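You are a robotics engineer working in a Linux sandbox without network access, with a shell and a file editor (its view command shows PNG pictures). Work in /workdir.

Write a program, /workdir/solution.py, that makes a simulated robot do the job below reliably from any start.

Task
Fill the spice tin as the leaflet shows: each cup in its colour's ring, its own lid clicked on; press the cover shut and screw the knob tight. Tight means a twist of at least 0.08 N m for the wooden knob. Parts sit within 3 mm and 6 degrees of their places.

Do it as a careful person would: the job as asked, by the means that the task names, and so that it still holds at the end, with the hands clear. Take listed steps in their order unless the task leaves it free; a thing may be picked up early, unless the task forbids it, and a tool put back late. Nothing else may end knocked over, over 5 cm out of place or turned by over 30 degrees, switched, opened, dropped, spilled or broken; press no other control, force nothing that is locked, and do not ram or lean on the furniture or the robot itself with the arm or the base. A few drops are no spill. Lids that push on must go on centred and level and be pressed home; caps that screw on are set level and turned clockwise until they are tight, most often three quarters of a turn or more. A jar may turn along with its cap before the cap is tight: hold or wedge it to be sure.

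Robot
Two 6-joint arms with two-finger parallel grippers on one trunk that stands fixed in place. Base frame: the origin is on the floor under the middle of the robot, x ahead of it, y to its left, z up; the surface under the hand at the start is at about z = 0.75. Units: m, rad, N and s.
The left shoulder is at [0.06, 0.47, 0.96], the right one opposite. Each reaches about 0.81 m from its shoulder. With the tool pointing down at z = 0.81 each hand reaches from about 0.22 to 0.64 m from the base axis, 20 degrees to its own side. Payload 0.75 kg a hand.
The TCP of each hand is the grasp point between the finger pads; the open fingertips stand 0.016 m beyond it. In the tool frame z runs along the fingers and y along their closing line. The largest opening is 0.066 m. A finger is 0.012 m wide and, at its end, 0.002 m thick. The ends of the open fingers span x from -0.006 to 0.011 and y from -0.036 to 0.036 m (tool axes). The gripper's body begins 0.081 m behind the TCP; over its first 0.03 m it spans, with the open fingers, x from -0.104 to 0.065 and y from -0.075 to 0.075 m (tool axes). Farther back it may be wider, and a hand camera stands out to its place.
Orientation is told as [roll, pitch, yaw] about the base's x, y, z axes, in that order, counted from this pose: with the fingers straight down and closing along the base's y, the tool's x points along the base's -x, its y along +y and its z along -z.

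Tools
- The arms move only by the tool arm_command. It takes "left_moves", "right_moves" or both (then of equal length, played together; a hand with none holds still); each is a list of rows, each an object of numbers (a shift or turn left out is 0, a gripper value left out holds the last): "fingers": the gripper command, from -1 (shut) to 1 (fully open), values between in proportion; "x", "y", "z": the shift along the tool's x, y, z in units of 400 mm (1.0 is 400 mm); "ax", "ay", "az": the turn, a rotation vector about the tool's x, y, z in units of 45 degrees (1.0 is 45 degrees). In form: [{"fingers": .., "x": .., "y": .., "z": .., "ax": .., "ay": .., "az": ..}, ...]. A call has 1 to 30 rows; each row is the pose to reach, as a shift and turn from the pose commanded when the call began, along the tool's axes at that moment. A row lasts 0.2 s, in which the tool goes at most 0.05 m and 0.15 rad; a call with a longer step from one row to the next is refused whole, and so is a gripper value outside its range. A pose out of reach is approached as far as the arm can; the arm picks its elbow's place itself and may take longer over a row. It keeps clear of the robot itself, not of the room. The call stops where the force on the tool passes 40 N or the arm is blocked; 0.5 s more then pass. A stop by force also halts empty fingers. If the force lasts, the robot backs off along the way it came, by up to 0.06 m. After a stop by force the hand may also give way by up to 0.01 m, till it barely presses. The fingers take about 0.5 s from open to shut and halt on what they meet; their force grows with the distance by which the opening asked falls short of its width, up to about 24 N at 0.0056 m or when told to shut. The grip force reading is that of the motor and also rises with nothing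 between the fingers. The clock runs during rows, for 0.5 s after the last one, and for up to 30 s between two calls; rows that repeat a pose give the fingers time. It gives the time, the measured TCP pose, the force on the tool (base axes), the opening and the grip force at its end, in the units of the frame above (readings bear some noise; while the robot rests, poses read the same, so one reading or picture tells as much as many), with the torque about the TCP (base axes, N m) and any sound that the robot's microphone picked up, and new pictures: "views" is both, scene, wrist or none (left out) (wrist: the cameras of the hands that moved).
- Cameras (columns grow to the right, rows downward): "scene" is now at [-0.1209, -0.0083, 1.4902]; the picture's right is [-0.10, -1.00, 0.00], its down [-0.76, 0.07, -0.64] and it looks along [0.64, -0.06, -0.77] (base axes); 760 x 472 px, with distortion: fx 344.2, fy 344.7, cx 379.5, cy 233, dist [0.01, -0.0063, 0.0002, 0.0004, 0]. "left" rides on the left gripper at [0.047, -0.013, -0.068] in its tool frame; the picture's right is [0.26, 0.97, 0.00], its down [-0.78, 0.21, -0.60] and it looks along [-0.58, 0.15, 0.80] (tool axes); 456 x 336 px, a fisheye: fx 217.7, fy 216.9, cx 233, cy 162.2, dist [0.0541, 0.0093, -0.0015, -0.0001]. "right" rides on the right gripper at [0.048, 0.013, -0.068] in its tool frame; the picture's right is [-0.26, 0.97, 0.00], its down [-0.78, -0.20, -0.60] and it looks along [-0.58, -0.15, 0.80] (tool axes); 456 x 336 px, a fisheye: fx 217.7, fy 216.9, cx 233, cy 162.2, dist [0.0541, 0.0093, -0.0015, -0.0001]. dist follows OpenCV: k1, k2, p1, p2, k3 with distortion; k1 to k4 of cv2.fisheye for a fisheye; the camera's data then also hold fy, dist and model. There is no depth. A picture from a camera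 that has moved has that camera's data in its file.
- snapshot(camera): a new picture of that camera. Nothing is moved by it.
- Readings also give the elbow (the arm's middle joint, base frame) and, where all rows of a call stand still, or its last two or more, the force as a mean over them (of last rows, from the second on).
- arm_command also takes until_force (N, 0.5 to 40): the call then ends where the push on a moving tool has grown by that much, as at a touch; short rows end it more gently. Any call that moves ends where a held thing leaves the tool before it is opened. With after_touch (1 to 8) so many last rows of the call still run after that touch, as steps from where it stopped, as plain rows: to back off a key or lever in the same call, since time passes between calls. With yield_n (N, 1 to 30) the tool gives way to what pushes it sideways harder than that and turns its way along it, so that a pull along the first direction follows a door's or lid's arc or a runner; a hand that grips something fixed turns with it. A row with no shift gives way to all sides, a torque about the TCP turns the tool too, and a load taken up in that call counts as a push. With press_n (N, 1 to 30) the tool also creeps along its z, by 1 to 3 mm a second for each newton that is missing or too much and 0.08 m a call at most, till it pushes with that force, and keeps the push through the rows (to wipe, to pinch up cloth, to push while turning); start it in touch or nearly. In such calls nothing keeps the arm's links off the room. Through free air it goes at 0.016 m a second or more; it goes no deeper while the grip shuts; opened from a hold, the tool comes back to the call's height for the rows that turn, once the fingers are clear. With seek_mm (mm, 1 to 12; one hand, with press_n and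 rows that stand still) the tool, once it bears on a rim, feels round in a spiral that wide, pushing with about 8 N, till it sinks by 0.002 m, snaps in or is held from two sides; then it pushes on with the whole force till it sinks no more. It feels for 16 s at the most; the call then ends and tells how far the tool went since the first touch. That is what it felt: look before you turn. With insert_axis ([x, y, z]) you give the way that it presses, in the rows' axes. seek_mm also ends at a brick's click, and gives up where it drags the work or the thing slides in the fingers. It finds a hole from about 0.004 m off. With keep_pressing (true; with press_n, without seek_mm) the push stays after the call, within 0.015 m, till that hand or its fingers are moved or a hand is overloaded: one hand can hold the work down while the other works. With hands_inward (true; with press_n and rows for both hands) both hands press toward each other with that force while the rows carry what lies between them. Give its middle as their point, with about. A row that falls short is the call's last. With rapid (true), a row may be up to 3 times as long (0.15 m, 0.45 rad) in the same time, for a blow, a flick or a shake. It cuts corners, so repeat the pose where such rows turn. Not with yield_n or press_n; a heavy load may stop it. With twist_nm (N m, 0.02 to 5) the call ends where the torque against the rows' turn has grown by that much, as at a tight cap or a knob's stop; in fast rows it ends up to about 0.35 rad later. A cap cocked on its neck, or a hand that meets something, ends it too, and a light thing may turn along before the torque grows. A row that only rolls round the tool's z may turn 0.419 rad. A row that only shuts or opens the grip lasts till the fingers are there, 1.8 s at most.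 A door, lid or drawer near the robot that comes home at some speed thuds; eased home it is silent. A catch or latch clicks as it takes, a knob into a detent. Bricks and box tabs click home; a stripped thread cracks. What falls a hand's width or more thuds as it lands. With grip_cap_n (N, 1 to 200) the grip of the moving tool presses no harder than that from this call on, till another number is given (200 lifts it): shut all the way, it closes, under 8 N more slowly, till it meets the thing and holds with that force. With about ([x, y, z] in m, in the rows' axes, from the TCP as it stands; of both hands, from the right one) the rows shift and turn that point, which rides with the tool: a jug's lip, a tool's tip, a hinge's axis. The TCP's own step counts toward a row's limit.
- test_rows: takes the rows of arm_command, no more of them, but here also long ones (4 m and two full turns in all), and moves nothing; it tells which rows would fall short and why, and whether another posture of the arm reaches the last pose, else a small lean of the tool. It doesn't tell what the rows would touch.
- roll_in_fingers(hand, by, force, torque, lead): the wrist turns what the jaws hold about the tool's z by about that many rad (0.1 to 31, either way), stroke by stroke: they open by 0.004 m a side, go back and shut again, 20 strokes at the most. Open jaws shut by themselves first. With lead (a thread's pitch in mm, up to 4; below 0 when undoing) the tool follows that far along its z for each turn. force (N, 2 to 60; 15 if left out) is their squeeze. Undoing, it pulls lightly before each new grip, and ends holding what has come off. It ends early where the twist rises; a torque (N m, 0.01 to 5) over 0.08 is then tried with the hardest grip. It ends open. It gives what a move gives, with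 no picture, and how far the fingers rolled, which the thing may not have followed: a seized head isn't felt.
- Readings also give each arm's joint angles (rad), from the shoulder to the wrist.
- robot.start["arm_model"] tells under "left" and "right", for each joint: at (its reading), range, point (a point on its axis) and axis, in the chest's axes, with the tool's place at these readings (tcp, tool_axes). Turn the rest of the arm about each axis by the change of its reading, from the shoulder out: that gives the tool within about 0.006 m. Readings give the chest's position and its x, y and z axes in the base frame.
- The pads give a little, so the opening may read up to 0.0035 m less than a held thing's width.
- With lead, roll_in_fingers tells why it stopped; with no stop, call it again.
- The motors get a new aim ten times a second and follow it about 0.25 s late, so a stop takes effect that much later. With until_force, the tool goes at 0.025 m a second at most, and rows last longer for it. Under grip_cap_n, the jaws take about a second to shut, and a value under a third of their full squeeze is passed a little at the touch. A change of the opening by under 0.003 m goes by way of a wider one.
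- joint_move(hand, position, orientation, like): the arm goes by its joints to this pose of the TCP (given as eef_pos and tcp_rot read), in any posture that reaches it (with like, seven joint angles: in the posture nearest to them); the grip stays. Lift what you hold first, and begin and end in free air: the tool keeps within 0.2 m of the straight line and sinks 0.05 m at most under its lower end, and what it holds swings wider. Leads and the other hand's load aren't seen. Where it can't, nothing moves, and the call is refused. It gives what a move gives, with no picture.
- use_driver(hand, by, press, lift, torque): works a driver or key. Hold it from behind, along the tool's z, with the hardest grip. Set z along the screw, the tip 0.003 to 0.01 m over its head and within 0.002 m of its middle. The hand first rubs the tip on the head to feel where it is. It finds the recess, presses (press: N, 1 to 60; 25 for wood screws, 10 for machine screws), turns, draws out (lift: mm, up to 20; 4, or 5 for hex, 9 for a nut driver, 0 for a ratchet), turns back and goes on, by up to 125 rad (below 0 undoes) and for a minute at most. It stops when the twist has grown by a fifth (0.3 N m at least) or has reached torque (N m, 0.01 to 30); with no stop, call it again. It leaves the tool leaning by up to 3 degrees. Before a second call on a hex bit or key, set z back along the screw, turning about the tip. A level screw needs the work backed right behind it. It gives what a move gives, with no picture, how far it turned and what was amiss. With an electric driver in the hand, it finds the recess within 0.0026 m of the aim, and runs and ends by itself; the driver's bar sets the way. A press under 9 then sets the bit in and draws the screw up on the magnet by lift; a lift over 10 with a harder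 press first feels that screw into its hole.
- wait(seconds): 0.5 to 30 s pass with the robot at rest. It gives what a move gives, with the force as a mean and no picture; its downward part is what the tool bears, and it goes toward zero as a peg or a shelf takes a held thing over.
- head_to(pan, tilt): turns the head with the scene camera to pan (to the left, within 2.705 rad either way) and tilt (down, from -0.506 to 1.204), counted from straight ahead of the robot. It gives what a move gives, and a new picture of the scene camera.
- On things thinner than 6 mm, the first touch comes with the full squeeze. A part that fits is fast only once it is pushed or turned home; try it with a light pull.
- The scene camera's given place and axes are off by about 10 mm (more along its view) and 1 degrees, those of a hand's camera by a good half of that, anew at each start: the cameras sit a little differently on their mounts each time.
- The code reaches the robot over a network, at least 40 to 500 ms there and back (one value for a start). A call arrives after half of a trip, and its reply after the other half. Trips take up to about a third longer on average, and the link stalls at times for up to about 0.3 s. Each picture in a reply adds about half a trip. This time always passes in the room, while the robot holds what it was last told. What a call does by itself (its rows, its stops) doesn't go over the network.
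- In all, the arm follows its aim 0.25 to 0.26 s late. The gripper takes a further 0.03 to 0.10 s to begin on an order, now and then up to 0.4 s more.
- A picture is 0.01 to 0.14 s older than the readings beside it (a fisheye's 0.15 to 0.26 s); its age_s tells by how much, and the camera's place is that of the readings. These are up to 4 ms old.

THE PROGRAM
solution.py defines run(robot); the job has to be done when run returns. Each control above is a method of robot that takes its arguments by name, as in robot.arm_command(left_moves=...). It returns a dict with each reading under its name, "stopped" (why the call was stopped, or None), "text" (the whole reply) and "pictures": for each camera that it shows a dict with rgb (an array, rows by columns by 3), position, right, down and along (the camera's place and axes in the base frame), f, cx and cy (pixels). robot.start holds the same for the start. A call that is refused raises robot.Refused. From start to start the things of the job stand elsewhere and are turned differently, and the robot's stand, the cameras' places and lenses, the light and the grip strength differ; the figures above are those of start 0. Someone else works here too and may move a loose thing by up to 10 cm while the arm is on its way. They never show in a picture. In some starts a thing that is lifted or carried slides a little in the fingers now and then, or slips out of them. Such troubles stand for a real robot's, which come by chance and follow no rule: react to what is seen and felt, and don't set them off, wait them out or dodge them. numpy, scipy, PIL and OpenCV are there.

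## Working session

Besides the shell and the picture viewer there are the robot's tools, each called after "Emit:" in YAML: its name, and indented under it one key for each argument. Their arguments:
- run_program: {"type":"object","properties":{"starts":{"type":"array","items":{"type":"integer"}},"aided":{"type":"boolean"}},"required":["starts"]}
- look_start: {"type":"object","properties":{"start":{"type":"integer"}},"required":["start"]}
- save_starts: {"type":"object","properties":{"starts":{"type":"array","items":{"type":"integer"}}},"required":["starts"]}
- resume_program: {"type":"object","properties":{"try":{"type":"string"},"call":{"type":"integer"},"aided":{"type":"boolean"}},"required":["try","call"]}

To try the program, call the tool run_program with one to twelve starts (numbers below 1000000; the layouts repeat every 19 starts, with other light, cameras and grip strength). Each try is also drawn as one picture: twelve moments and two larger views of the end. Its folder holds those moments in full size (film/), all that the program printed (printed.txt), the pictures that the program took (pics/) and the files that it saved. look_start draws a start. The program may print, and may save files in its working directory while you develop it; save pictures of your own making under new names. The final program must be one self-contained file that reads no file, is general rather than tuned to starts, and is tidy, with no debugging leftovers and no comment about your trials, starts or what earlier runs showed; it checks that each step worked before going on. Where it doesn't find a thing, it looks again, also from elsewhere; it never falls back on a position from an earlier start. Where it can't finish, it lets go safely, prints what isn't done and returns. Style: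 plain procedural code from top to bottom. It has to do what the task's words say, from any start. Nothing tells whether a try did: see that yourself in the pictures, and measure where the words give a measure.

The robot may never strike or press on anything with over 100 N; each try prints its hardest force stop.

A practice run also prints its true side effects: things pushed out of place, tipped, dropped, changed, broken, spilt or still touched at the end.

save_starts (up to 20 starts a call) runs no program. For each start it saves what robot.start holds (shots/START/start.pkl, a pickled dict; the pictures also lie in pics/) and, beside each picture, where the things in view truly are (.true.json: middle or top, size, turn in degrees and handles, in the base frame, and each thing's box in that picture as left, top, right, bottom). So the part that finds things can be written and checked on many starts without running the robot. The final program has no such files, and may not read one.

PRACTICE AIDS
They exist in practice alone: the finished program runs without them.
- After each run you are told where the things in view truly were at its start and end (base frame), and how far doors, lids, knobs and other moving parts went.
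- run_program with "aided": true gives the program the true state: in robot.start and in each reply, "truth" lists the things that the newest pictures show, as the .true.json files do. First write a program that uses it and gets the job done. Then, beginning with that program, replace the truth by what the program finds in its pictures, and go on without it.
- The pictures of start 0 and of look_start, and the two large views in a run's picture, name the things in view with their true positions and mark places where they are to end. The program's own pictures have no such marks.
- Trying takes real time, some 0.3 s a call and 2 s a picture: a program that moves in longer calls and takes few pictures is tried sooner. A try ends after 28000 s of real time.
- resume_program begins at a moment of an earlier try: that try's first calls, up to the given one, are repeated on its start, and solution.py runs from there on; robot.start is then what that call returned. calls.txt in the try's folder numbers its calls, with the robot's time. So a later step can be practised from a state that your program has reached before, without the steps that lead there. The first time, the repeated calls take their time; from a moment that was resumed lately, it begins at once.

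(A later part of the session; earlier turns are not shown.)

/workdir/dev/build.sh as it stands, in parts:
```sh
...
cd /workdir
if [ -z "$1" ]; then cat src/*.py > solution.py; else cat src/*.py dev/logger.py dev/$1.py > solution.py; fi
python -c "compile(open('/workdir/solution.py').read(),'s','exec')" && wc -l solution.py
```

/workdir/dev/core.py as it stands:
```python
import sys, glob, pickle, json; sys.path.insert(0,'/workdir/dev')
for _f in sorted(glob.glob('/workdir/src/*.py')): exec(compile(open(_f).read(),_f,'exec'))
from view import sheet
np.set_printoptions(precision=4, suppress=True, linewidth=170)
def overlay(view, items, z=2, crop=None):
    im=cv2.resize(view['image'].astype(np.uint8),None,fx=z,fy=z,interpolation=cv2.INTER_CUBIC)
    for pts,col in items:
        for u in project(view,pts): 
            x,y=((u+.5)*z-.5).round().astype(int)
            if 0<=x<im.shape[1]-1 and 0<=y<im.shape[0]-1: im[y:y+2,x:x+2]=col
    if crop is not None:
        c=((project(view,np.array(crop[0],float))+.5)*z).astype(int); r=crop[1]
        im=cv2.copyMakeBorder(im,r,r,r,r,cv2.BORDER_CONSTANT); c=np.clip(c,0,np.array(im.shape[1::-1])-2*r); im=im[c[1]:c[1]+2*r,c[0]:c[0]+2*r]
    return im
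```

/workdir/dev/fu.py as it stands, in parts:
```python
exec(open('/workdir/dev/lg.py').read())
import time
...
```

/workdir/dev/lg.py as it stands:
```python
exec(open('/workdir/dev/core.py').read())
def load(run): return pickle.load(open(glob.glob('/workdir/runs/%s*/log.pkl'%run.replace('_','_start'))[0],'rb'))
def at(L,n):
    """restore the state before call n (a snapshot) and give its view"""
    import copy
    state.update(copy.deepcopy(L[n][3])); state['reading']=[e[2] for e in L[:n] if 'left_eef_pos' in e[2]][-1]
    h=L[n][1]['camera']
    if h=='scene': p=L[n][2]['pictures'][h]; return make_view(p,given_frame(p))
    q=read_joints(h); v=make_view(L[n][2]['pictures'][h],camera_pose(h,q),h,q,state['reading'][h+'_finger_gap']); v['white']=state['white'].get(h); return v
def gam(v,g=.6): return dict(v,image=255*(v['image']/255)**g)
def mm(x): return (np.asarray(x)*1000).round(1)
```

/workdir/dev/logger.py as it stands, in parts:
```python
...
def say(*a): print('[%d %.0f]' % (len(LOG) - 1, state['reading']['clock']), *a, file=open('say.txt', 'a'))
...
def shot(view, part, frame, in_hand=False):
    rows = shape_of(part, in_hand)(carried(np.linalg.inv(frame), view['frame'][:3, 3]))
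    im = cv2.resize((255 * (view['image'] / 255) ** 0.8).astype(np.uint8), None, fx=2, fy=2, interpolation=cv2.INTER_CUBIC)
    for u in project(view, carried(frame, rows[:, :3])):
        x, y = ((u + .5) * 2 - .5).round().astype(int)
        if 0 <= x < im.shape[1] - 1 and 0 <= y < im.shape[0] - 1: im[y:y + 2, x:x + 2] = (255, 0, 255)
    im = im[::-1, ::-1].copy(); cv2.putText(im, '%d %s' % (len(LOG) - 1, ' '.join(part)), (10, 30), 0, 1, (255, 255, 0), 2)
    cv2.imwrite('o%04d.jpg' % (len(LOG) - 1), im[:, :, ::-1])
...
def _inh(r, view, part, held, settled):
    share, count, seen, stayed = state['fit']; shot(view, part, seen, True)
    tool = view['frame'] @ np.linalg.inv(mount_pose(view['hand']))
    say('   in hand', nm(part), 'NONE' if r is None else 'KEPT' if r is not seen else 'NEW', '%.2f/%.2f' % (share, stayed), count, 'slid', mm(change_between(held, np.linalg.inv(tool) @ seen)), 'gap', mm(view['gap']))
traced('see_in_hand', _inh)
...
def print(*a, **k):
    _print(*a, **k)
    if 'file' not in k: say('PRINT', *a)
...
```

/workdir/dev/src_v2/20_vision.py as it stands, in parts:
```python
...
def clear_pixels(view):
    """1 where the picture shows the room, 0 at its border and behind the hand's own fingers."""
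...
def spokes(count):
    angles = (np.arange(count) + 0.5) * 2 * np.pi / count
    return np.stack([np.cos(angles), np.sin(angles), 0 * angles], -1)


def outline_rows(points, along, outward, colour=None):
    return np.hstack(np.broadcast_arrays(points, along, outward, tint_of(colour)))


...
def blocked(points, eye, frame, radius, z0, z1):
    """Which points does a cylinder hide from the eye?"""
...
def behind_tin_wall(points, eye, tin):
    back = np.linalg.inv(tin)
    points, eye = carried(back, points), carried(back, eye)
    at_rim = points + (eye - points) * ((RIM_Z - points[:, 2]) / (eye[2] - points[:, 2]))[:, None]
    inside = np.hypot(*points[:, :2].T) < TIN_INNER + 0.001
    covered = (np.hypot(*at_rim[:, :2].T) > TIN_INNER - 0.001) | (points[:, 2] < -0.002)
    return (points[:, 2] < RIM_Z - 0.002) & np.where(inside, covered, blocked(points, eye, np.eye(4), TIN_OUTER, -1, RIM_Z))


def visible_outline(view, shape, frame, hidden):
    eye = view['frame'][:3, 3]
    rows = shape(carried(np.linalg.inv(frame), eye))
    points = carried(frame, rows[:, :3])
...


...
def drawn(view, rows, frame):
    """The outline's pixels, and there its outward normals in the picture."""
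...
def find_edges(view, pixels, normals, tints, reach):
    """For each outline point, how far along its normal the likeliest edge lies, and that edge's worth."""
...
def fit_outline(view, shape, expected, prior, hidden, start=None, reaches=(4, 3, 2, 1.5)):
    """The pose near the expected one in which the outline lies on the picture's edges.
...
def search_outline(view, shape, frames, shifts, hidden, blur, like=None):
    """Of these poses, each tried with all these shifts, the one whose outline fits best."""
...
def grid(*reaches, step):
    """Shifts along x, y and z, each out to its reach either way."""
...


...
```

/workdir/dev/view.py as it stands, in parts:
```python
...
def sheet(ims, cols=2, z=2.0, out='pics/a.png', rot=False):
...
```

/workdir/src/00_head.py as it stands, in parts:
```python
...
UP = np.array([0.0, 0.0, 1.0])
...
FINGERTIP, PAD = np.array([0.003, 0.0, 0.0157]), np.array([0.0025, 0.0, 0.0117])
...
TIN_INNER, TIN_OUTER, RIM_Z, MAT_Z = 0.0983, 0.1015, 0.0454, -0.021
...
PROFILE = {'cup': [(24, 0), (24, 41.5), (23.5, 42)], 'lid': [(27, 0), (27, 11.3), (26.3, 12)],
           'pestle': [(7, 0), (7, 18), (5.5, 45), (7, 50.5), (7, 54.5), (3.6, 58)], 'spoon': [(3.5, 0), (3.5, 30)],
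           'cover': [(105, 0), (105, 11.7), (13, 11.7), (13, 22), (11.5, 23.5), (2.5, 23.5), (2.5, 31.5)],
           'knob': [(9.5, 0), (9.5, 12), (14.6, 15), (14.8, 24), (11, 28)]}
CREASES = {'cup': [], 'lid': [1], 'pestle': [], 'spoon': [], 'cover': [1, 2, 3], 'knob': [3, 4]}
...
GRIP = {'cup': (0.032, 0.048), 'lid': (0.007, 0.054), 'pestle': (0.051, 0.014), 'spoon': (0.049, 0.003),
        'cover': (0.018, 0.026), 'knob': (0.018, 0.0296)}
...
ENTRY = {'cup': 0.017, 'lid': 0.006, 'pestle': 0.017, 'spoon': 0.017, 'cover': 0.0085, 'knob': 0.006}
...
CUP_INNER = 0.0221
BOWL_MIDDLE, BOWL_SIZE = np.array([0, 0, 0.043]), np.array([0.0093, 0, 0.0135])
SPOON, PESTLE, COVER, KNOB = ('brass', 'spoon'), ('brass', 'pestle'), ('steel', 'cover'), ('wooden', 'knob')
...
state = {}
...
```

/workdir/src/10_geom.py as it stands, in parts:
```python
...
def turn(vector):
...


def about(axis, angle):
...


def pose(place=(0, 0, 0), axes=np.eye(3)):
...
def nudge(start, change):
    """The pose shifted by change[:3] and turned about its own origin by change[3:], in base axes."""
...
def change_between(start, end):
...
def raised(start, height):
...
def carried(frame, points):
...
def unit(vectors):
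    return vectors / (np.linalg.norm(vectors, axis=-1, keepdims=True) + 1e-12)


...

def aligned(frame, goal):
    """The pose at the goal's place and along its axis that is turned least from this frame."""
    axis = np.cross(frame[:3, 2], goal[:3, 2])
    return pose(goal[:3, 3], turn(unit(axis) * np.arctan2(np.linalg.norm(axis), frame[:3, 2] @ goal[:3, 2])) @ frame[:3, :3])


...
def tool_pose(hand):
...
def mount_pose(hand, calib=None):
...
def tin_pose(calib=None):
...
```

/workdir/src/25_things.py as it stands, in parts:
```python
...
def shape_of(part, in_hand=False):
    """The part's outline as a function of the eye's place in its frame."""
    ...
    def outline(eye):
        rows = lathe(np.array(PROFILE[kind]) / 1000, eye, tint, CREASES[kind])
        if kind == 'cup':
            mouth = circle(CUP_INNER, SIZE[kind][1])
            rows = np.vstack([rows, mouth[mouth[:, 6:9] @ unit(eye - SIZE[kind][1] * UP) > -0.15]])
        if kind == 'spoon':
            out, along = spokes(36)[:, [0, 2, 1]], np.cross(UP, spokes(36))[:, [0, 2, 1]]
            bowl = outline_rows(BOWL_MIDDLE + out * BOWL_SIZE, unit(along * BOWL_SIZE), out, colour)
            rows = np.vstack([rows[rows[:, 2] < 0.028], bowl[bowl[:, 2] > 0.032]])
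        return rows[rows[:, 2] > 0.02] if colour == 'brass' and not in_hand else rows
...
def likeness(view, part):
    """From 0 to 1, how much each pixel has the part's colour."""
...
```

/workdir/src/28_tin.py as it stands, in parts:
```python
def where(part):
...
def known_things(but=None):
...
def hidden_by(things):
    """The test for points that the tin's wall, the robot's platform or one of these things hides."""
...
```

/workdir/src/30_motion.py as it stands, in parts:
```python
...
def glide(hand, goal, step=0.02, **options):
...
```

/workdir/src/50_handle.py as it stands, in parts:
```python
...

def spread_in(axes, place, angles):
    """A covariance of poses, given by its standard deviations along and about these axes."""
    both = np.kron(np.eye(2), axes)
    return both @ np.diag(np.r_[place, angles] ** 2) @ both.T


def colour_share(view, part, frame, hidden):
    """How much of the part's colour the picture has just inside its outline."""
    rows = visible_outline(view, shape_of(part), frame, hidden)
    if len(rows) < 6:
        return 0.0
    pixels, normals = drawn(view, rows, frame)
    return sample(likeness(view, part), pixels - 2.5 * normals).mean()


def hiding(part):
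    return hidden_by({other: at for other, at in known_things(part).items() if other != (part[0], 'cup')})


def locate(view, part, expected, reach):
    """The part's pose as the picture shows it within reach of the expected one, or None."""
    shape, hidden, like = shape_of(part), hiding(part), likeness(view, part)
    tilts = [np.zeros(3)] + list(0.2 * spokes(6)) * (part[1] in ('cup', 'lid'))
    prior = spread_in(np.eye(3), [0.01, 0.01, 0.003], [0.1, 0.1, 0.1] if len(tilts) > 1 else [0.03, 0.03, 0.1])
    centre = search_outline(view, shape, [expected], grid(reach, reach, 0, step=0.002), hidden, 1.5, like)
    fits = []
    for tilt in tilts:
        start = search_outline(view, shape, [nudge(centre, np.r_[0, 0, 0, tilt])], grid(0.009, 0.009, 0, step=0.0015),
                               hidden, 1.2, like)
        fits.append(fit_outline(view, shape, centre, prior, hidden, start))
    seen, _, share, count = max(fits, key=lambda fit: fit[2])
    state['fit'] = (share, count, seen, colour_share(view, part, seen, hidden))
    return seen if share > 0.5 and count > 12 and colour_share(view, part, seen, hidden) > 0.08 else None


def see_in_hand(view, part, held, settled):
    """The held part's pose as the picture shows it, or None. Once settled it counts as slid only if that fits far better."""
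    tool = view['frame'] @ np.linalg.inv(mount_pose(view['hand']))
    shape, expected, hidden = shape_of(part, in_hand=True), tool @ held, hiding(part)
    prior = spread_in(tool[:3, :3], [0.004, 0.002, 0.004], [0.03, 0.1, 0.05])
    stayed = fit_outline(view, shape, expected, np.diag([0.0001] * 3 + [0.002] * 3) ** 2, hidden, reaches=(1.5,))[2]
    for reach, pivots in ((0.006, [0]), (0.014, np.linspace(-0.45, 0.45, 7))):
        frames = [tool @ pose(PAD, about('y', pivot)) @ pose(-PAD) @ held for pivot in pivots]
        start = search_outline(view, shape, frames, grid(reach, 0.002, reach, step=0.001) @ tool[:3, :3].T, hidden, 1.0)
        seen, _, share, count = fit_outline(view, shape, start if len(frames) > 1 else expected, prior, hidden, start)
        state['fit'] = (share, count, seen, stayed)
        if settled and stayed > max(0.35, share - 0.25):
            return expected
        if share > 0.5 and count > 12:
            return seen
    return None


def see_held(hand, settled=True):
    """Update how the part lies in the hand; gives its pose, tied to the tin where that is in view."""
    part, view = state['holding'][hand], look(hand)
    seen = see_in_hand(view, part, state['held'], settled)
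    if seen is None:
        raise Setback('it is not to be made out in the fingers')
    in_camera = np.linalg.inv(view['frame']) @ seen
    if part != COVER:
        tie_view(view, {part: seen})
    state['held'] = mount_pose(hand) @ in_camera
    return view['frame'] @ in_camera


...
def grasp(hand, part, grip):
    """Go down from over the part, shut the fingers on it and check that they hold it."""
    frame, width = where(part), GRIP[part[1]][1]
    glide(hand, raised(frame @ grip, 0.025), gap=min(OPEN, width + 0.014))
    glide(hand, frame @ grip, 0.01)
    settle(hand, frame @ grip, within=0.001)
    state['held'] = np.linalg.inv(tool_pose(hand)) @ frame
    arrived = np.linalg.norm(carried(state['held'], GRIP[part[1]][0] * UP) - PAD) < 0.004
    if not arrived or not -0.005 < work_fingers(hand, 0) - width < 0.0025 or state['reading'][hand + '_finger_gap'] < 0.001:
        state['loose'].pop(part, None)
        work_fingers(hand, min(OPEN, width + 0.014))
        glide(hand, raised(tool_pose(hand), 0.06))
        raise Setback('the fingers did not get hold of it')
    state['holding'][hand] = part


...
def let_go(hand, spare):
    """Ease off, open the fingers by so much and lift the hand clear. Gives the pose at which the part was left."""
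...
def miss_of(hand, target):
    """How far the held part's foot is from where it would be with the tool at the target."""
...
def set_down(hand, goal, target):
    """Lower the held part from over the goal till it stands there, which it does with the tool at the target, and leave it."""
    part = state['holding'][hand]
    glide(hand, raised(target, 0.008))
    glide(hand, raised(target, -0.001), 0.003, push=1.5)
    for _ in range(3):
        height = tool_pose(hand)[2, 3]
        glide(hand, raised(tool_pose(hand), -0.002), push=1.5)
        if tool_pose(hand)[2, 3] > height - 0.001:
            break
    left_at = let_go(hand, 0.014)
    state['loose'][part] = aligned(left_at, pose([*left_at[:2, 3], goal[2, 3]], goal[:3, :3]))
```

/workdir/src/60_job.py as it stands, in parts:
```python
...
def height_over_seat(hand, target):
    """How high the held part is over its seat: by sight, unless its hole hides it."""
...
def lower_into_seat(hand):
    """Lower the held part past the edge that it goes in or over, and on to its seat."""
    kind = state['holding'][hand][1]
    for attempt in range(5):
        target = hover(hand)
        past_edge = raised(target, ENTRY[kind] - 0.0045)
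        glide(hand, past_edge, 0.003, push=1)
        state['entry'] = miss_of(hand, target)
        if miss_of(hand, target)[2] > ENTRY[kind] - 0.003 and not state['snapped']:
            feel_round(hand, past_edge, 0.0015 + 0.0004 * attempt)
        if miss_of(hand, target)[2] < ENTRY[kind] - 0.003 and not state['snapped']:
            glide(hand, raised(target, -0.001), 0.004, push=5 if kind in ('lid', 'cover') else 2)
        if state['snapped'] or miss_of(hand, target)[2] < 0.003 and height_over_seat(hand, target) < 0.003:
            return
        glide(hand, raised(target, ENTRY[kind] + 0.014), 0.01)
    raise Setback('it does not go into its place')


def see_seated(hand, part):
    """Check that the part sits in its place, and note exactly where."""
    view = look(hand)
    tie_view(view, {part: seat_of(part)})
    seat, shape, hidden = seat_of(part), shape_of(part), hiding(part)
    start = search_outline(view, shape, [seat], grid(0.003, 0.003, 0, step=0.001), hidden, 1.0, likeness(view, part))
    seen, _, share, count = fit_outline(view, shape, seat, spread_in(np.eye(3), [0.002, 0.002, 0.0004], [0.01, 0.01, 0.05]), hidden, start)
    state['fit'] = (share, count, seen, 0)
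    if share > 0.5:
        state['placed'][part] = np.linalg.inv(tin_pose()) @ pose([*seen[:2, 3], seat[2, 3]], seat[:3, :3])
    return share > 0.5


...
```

```bash
cd /workdir && python - <<'EOF'
def sub(p,a,b):
    s=open(p).read(); assert a in s,(p,a); open(p,'w').write(s.replace(a,b))
sub('src/20_vision.py',"""    covered = (np.hypot(*at_rim[:, :2].T) > TIN_INNER - 0.001) | (points[:, 2] < -0.002)
""","""    covered = np.hypot(*at_rim[:, :2].T) > TIN_INNER - 0.001
""")
sub('src/00_head.py',"np.array([0.0093, 0, 0.0135])","np.array([0.0093, 0.0019, 0.0135])")
sub('src/25_things.py',"""            out, along = spokes(36)[:, [0, 2, 1]], np.cross(UP, spokes(36))[:, [0, 2, 1]]
            bowl = outline_rows(BOWL_MIDDLE + out * BOWL_SIZE, unit(along * BOWL_SIZE), out, colour)
""","""            toward = unit((eye - BOWL_MIDDLE) / BOWL_SIZE)
            out = spokes(36) @ aligned(np.eye(4), along_axis(toward))[:3, :3].T
            bowl = outline_rows(BOWL_MIDDLE + out * BOWL_SIZE, unit(np.cross(toward, out) * BOWL_SIZE), unit(out / BOWL_SIZE), colour)
""".replace("aligned(np.eye(4), along_axis(toward))[:3, :3].T","swing(UP, toward).T"))
sub('src/10_geom.py','''def aligned(frame, goal):
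    """The pose at the goal's place and along its axis that is turned least from this frame."""
    axis = np.cross(frame[:3, 2], goal[:3, 2])
    return pose(goal[:3, 3], turn(unit(axis) * np.arctan2(np.linalg.norm(axis), frame[:3, 2] @ goal[:3, 2])) @ frame[:3, :3])
''','''def swing(start, end):
    """The least turn from one direction to another."""
    axis = np.cross(start, end) + [1e-9, 0, 0]
    return turn(unit(axis) * np.arctan2(np.linalg.norm(axis), start @ end))


def aligned(frame, goal):
    """The pose at the goal's place and along its axis that is turned least from this frame."""
    return pose(goal[:3, 3], swing(frame[:3, 2], goal[:3, 2]) @ frame[:3, :3])
''')
sub('src/10_geom.py',"(np.linalg.norm(vectors, axis=-1, keepdims=True) + 1e-12)","(np.linalg.norm(vectors, axis=-1, keepdims=True) + 1e-15)")
p='src/50_handle.py'; s=open(p).read()
a=s.index("def spread_in("); b=s.index("def colour_share(")
s=s[:a]+'''def spread_of(place, angles, axes=np.eye(3), lever=np.zeros(3)):
    """A covariance of poses from standard deviations along and about these axes; lever leads from the pivot to the pose."""
    effect = np.block([[axes, np.cross(axes.T, lever).T], [0 * axes, axes]])
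    return effect @ np.diag(np.r_[place, angles] ** 2) @ effect.T


'''+s[b:]
a=s.index("def hiding("); b=s.index("def see_held(")
s=s[:a]+'''def hiding(part):
    """The test for points of this part that the tin, its ring plate or another thing hides."""
    hidden = hidden_by({other: at for other, at in known_things(part).items() if other != (part[0], 'cup')})
    return lambda points, eye: hidden(points, eye) | blocked(points, eye, tin_pose(), TIN_INNER, -0.003, -0.002)


def locate(view, part, expected, reach):
    """The part's pose as the picture shows it within reach of the expected one, or None."""
    shape, hidden, like = shape_of(part), hiding(part), likeness(view, part)
    tilts = [np.zeros(3)] + list(0.2 * spokes(6)) * (part[1] in ('cup', 'lid'))
    prior = spread_of([0.01, 0.01, 0.003], [0.1, 0.1, 0.1]) if len(tilts) > 1 else spread_of([0.01, 0.01, 0.002], [0.03, 0.03, 0.02])
    if part[0] == 'brass':
        prior = spread_of([0.01, 0.01, 0.0007], [0.01, 0.01, 0.02])
    centre = search_outline(view, shape, [expected], grid(reach, reach, 0, step=0.002), hidden, 1.5, like)
    fits = []
    for tilt in tilts:
        start = search_outline(view, shape, [nudge(centre, np.r_[0, 0, 0, tilt])], grid(0.009, 0.009, 0, step=0.0015),
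                               hidden, 1.2, like)
        fits.append(fit_outline(view, shape, centre, prior, hidden, start))
    seen, _, share, count = max(fits, key=lambda fit: fit[2])
    state['fit'] = (share, count, seen, colour_share(view, part, seen, hidden))
    return seen if share > 0.5 and count > 12 and colour_share(view, part, seen, hidden) > 0.08 else None


def see_in_hand(view, part, held, settled):
    """The held part's pose as the picture shows it, or None. It counts as slid only if that fits far better."""
    tool = view['frame'] @ np.linalg.inv(mount_pose(view['hand']))
    shape, expected, hidden = shape_of(part, in_hand=True), tool @ held, hiding(part)
    in_hand = tool[:3, :3], expected[:3, 3] - carried(tool, PAD)
    if settled:
        stayed, _, kept, _ = fit_outline(view, shape, expected, spread_of([0.0001] * 3, [0.002] * 3), hidden, reaches=(1.5,))
    else:
        prior = spread_of([0.001, 0.0005, 0.0007], [0.015, 0.01, 0.02], *in_hand)
        start = search_outline(view, shape, [expected], grid(0.002, 0.001, 0.001, step=0.0005) @ tool[:3, :3].T, hidden, 1.0)
        stayed, _, kept, _ = fit_outline(view, shape, expected, prior, hidden, start)
    prior = spread_of([0.003, 0.001, 0.003], [0.03, 0.02 if part[0] == 'brass' else 0.1, 0.03], *in_hand)
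    for reach, pivots in ((0.006, [0]), (0.014, np.linspace(-0.45, 0.45, 7))):
        frames = [tool @ pose(PAD, about('y', pivot)) @ pose(-PAD) @ held for pivot in pivots]
        start = search_outline(view, shape, frames, grid(reach, 0.001, reach, step=0.001) @ tool[:3, :3].T, hidden, 1.0)
        seen, _, share, count = fit_outline(view, shape, start if len(frames) > 1 else expected, prior, hidden, start)
        state['fit'] = (share, count, seen, kept, stayed)
        if kept > max(0.35, share - 0.2):
            return expected if settled else stayed
        if share > 0.5 and count > 12:
            return seen
    return None


'''+s[b:]
s=s.replace("""    state['held'] = np.linalg.inv(tool_pose(hand)) @ frame
    arrived = np.linalg.norm(carried(state['held'], GRIP[part[1]][0] * UP) - PAD) < 0.004
""","""    held = np.linalg.inv(tool_pose(hand)) @ frame
    arrived = np.linalg.norm(carried(held, GRIP[part[1]][0] * UP) - PAD) < 0.004
    state['held'] = pose(held[:3, 3] * [1, 0, 1], swing(held[:3, 2], unit(held[:3, 2] * [1, 0, 1])) @ held[:3, :3])
""")
a=s.index("    glide(hand, raised(target, 0.008))"); b=s.index("    left_at = let_go(hand, 0.014)")
s=s[:a]+'''    glide(hand, raised(target, 0.008))
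    for _ in range(3):
        if miss_of(hand, target)[2] > 0.0008:
            glide(hand, raised(target, -0.0005), 0.003, push=0.7)
'''+s[b:]
open(p,'w').write(s)
sub('src/60_job.py',"spread_in(np.eye(3), [0.002, 0.002, 0.0004], [0.01, 0.01, 0.05])","spread_of([0.002, 0.002, 0.0004], [0.01, 0.01, 0.05])")
sub('src/60_job.py',"if state['snapped'] or miss_of(hand, target)[2] < 0.003 and height_over_seat(hand, target) < 0.003:","if state['snapped'] or max(miss_of(hand, target)[2], height_over_seat(hand, target)) < 0.42 * ENTRY[kind]:")
sub('dev/logger.py',"""    share, count, seen, stayed = state['fit']; shot(view, part, seen, True)""","""    share, count, seen, stayed, near = state['fit']; shot(view, part, seen if r is None else r, True)""")
sub('dev/logger.py',"'slid', mm(change_between(held, np.linalg.inv(tool) @ seen)), 'gap'","'slid', mm(change_between(held, np.linalg.inv(tool) @ seen)), *(() if settled else ('near', mm(change_between(held, np.linalg.inv(tool) @ near)))), 'gap'")
EOF
cat > dev/d1.py <<'EOF'
exec(open('/workdir/dev/lg.py').read())
ims=[]
for run,part,nl,ng,ns in (('028_39',PESTLE,34,41,(43,45,47)),('028_39',SPOON,59,63,(65,67)),('028_40',PESTLE,35,39,(41,43,45)),('028_40',SPOON,58,64,(66,68))):
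    L=load(run); v=at(L,nl); f=locate(v,part,where(part),0.02); print(run,part,state['fit'][:2],mm(f[:3,3]),mm(f[:2,2]),mm(where(part)[:3,3]))
    ims.append(overlay(v,[(carried(f,visible_outline(v,shape_of(part),f,hiding(part))[:,:3]),(255,0,255))],z=5,crop=(carried(f,.035*UP),160)))
    hand=v['hand']; state['reading']=L[ng][2]; held=np.linalg.inv(tool_pose(hand))@f
    held=pose(held[:3, 3] * [1, 0, 1], swing(held[:3, 2], unit(held[:3, 2] * [1, 0, 1])) @ held[:3, :3])
    for k,n in enumerate(ns):
        v=at(L,n); r=see_in_hand(v,part,held,k>0); tool=tool_pose(hand); sh,c,seen,kept,near=state['fit']
        print('  ',n,'%.2f/%.2f'%(sh,kept),c,'free',mm(change_between(held,np.linalg.inv(tool)@seen)),'taken',mm(change_between(held,np.linalg.inv(tool)@r)))
        held=np.linalg.inv(tool)@r
        if k==0: ims.append(overlay(v,[(carried(r,visible_outline(v,shape_of(part,True),r,hiding(part))[:,:3]),(255,0,255))],z=4,crop=(carried(r,.035*UP),160)))
sheet(ims,4,1)
EOF
python dev/d1.py
```

```text
028_39 ('brass', 'pestle') (np.float64(0.6829268292682927), 28) [471.8 155.9 757.9] [ 0.  -0.4] [470.6 155.3 757.9]
   43 0.84/0.77 38 free [ -2.8   0.5   3.7  -0.  -31.5   0.2] taken [-1.7  0.2 -0.1 -3.5 -5.2 -0.1]
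   45 0.91/0.86 42 free [  0.1   0.2   1.3  -1.3 -16.3   0.1] taken [-0.  0.  0.  0.  0.  0.]
   47 0.67/0.17 16 free [  1.2   1.2   1.4 -20.2   1.1  -0.4] taken [  1.2   1.2   1.4 -20.2   1.1  -0.4]
028_39 ('brass', 'spoon') (np.float64(0.5526315789473685), 21) [471.  336.2 758. ] [ 0.7 -0.2] [467.5 335.3 757.9]
   65 0.80/0.70 28 free [ -0.9  -2.8   0.4  44.9  -5.9 -16.8] taken [ -0.8  -2.6   0.2  31.2  -3.2 -22.3]
   67 0.57/0.57 21 free [ 0.1 -0.4  0.4  7.  -0.8 -1.8] taken [ 0.  0.  0.  0. -0.  0.]
028_40 ('brass', 'pestle') (np.float64(0.9347826086956522), 43) [564.4   1.7 757.8] [ 0.2 -0.2] [566.4  -2.9 757.8]
   41 0.93/0.77 53 free [ -2.9  -0.4   4.2   1.3 -20.3  -1.4] taken [ 0.1  0.2  0.5 -3.9 -2.4  4.6]
   43 0.89/0.61 50 free [ -2.7  -0.6   3.8  -0.2 -16.9  -0.5] taken [ -2.7  -0.6   3.8  -0.2 -16.9  -0.5]
   45 0.89/0.88 50 free [ 0.1  0.  -0.1 -0.6 -1.6  0.5] taken [-0.  0. -0.  0. -0. -0.]
028_40 ('brass', 'spoon') (np.float64(0.575), 23) [570.2 177.4 757.8] [0.6 0.1] [568.7 177.1 757.8]
   66 0.71/0.67 27 free [-0.3  0.3 -1.  -4.8 -1.9  2.4] taken [-0.5  0.4 -0.1 -3.6 -2.6  2.4]
   68 0.78/0.74 31 free [-0.5 -0.   1.   5.8 -5.5  4. ] taken [ 0.  0.  0. -0. -0. -0.]
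```

View /workdir/pics/a.png

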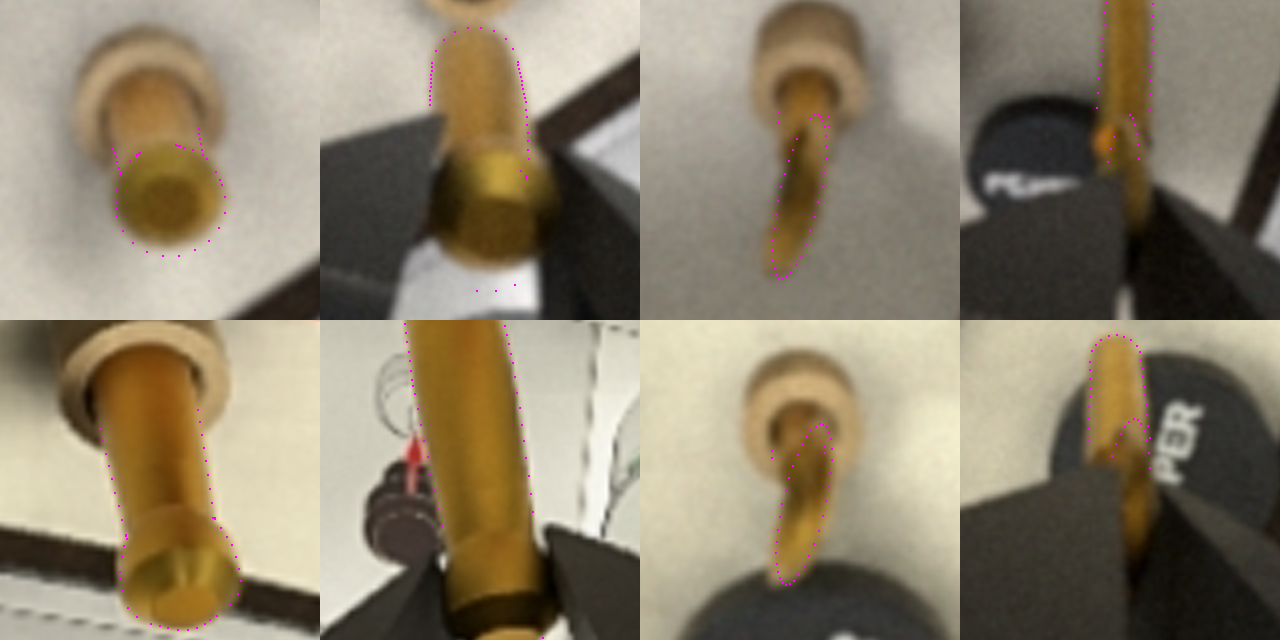

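```bash
cd /workdir && cat > dev/d2.py <<'EOF'
exec(open('/workdir/dev/lg.py').read())
import re
ims=[]
for run in ('028_39','028_40','028_53'):
    L=load(run); txt=open(glob.glob('runs/%s/say.txt'%run.replace('_','_start'))[0]).read()
    for n in re.findall(r'\[(\d+) \d+\] +(?:locate|in hand) brass-pestle',txt)[:4]:
        v=at(L,int(n)); f=tool_pose(v['hand'])@state['held'] if state['holding'] else where(PESTLE)
        ims.append(overlay(gam(v,.75),[],z=5 if state['holding'] else 7,crop=(carried(f,.042*UP),160)))
sheet(ims,4,1)
EOF
python dev/d2.py
```

```text
(no output)
```

View /workdir/pics/a.png

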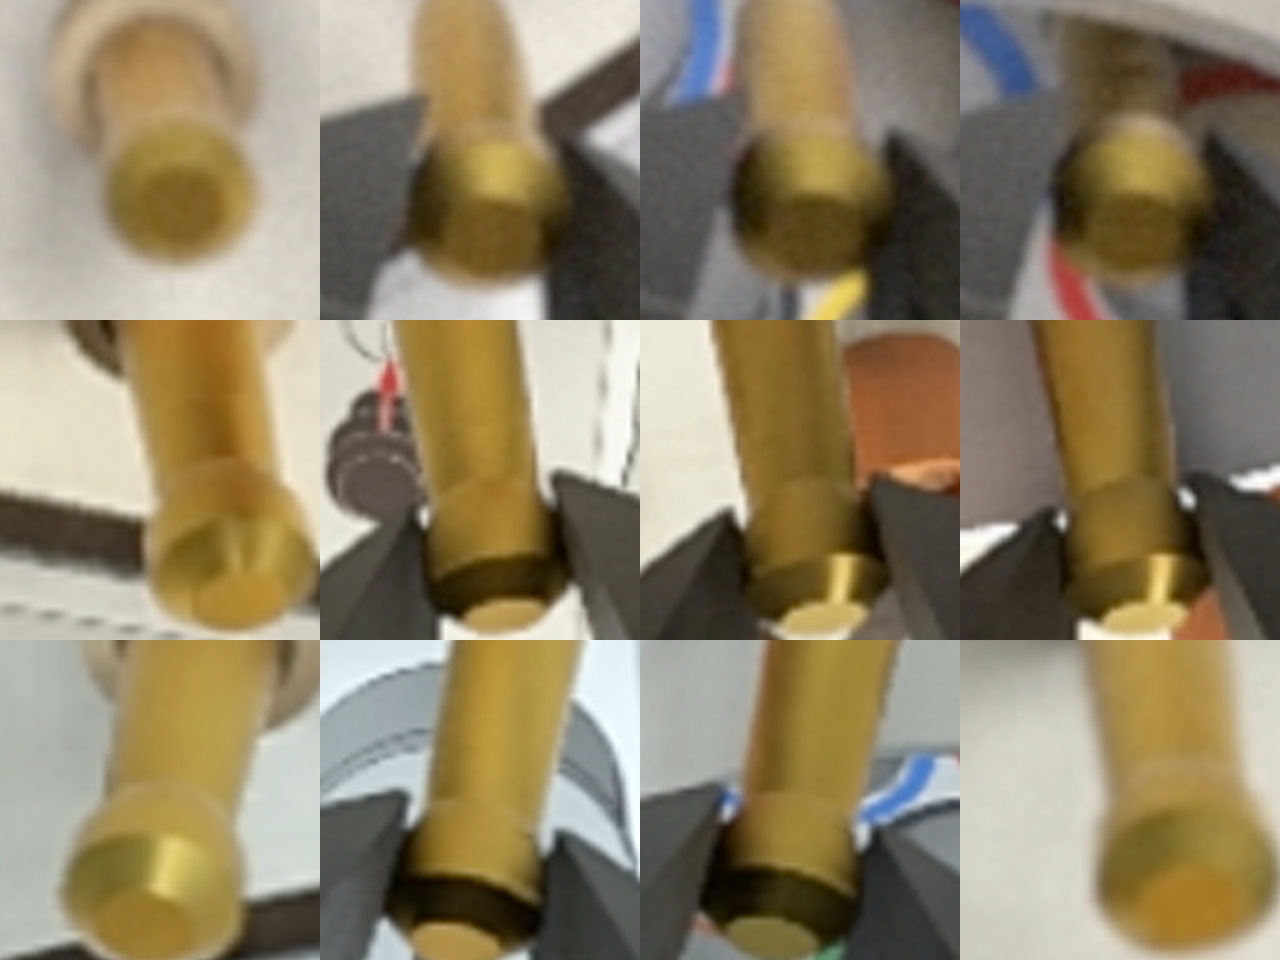

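```bash
cd /workdir && cat > dev/d3.py <<'EOF'
exec(open('/workdir/dev/lg.py').read())
import re,copy
part=PESTLE if sys.argv[1]=='p' else SPOON
V=[]
for run in ('028_39','028_40','028_53'):
    L=load(run); txt=open(glob.glob('runs/%s/say.txt'%run.replace('_','_start'))[0]).read(); held=None; last=None
    for n,what in re.findall(r'\[(\d+) \d+\] +(locate brass-%s True|grasped brass-%s|in hand brass-%s)'%((part[1],)*3),txt):
        n=int(n)
        if what[0]=='g':
            state['reading']=L[n][2]; held=np.linalg.inv(tool_pose(hand))@last
            held=pose(held[:3, 3] * [1, 0, 1], swing(held[:3, 2], unit(held[:3, 2] * [1, 0, 1])) @ held[:3, :3]); continue
        v=at(L,n); hand=v['hand']; clear_pixels(v)
        if what[0]=='l':
            last=locate(v,part,where(part),0.02); last=state['fit'][2]; f=last; pr=spread_of([.003,.003,.0007],[.01,.01,.02])
        else:
            t=tool_pose(hand); f=t@held; pr=spread_of([.0015,.0005,.0007],[.02,.01,.02],t[:3,:3],f[:3,3]-carried(t,PAD))
        V.append((v,f,pr,what[0]=='i',{k:copy.deepcopy(x) for k,x in state.items() if k not in('reading','fit')}))
print(len(V))
def setp(x):
    global BOWL_MIDDLE,BOWL_SIZE
    if part==PESTLE: PROFILE['pestle']=[(x[0],0),(x[0],x[1]),(x[2],x[3]),(x[4],x[5]),(x[6],58)]; CREASES['pestle']=[3,4]
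    else: PROFILE['spoon']=[(x[0],0),(x[1],30)]; BOWL_MIDDLE=np.array([0,x[2],x[3]])/1000; BOWL_SIZE=np.array(x[4:7])/1000
def cost(x,show=False):
    setp(x); tot=0; ims=[]
    for v,f,pr,ih,st in V:
        state.update(st); sh=shape_of(part,ih); hid=hiding(part)
        s,_,share,c=fit_outline(v,sh,f,pr,hid,reaches=(3,2,1.5))
        rows=visible_outline(v,sh,s,hid); px,nr=drawn(v,rows,s); d,w=find_edges(v,px,nr,rows[:,9:],1.5); ch=change_between(f,s)
        tot+=-(np.sqrt(w)/(1+(d/.5)**2)).mean()+0.01*ch@np.linalg.solve(pr,ch)
        if show: print('%.2f'%share,c,mm(ch)); ims.append(overlay(gam(v,.75),[(carried(s,rows[:,:3]),(255,0,255))],z=4,crop=(carried(s,.032*UP),160)))
    if show: sheet(ims[:8],4,1)
    return tot
x=np.array([7,18,5.4,47,6.6,55,3.7] if part==PESTLE else [3.5,3.5,0,43,9.3,1.9,13.5],float); steps=np.array([.3,4,.3,1.5,.3,.7,.3] if part==PESTLE else [.3,.3,.5,1,.7,.4,.7])
best=cost(x)
for it in range(5):
    for i in range(len(x)):
        for sg in (1,-1):
            y=x.copy(); y[i]+=sg*steps[i]; c=cost(y)
            if c<best: best,x=c,y; break
    if it>=2: steps=steps/2
    print(best,x)
cost(x,True)
EOF
python dev/d3.py p > /tmp/a.txt; cp pics/a.png /tmp/p.png; python dev/d3.py s > /tmp/b.txt; cat /tmp/a.txt /tmp/b.txt; python -c "
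import cv2,numpy as np
a,b=cv2.imread('/tmp/p.png'),cv2.imread('/workdir/pics/a.png'); cv2.imwrite('/workdir/pics/a.png',np.vstack([a[:320],b]))"
```

```text
16
-8.34419907819708 [ 6.7 22.   5.4 45.5  6.9 55.   4. ]
-8.398286271662366 [ 6.7 22.   5.4 44.   6.9 55.   4. ]
-8.414139241300983 [ 6.7 22.   5.4 42.5  6.9 55.   4. ]
-8.556795434949466 [ 6.7  22.    5.55 43.25  7.05 55.    4.  ]
-8.586920091356463 [ 6.7  21.    5.55 43.25  7.05 55.    4.  ]
0.78 58 [-1.   0.6 -0.2  1.5 -1.3 -0. ]
0.61 33 [ 0.7 -1.   0.1 -4.9  0.2  0.1]
0.61 35 [-0.5  0.2 -0.  -2.3  3.4  0. ]
0.50 18 [ 0.5  0.6  0.   5.8 -9.  -0.1]
0.91 69 [-0.3 -0.2 -0.  -1.1 -0.6  0. ]
0.85 63 [-0.4  0.  -0.5  5.2  1.3 -0.1]
0.77 57 [ 0.1 -0.5 -0.6 -0.8  3.4 -0.3]
0.80 59 [ 0.1 -0.8 -0.5 -2.3  4.  -0.3]
0.88 67 [-0.6  0.4  0.3 -0.1 -0.3  0. ]
0.71 55 [-0.2  0.1 -0.4 -3.8 -0.5  0.2]
0.74 57 [ 0.2  0.5 -0.4 -2.  -1.7 -0.1]
0.87 66 [-0.2 -0.2 -0.2 -2.7  0.   0. ]
0.73 54 [ 0.3 -0.4 -0.  -8.4 -5.   0.1]
0.82 61 [ 0.4  0.3 -0.   4.7 -8.1  0.1]
0.77 56 [ 0.3  0.3 -0.   4.9 -6.4  0.1]
0.83 60 [ 0.3  0.2  0.   3.5 -5.3  0.1]
7
-2.8489965319919306 [ 3.8  3.5  0.  42.  10.   1.9 14.2]
-3.0136380635197755 [ 3.5  3.5  0.  41.  10.7  1.9 14.2]
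-3.0309549464118124 [ 3.8  3.5  0.  41.  10.7  1.9 14.2]
-3.092454072390986 [ 3.65  3.65 -0.25 41.   10.7   1.9  14.2 ]
-3.12201602104028 [ 3.725  3.725 -0.125 41.    10.7    2.    14.2  ]
0.88 28 [ 0.3 -0.3  0.   0.2  0.   0. ]
0.33 12 [-0.1  0.4 -0.2  0.9  3.  -0.6]
0.47 17 [-0.2  0.1 -0.   0.4  1.3  1.3]
0.71 25 [ 0.3  0.4 -0.  -0.  -0.7  0.4]
0.85 28 [ 0.4 -0.8  0.1 -2.4 -8.8 -0.6]
0.60 21 [ 0.5 -0.9  0.1 -4.5  1.4 -4. ]
0.53 19 [ 0.3  0.3 -0.  -0.3 -0.2 -1.3]
```

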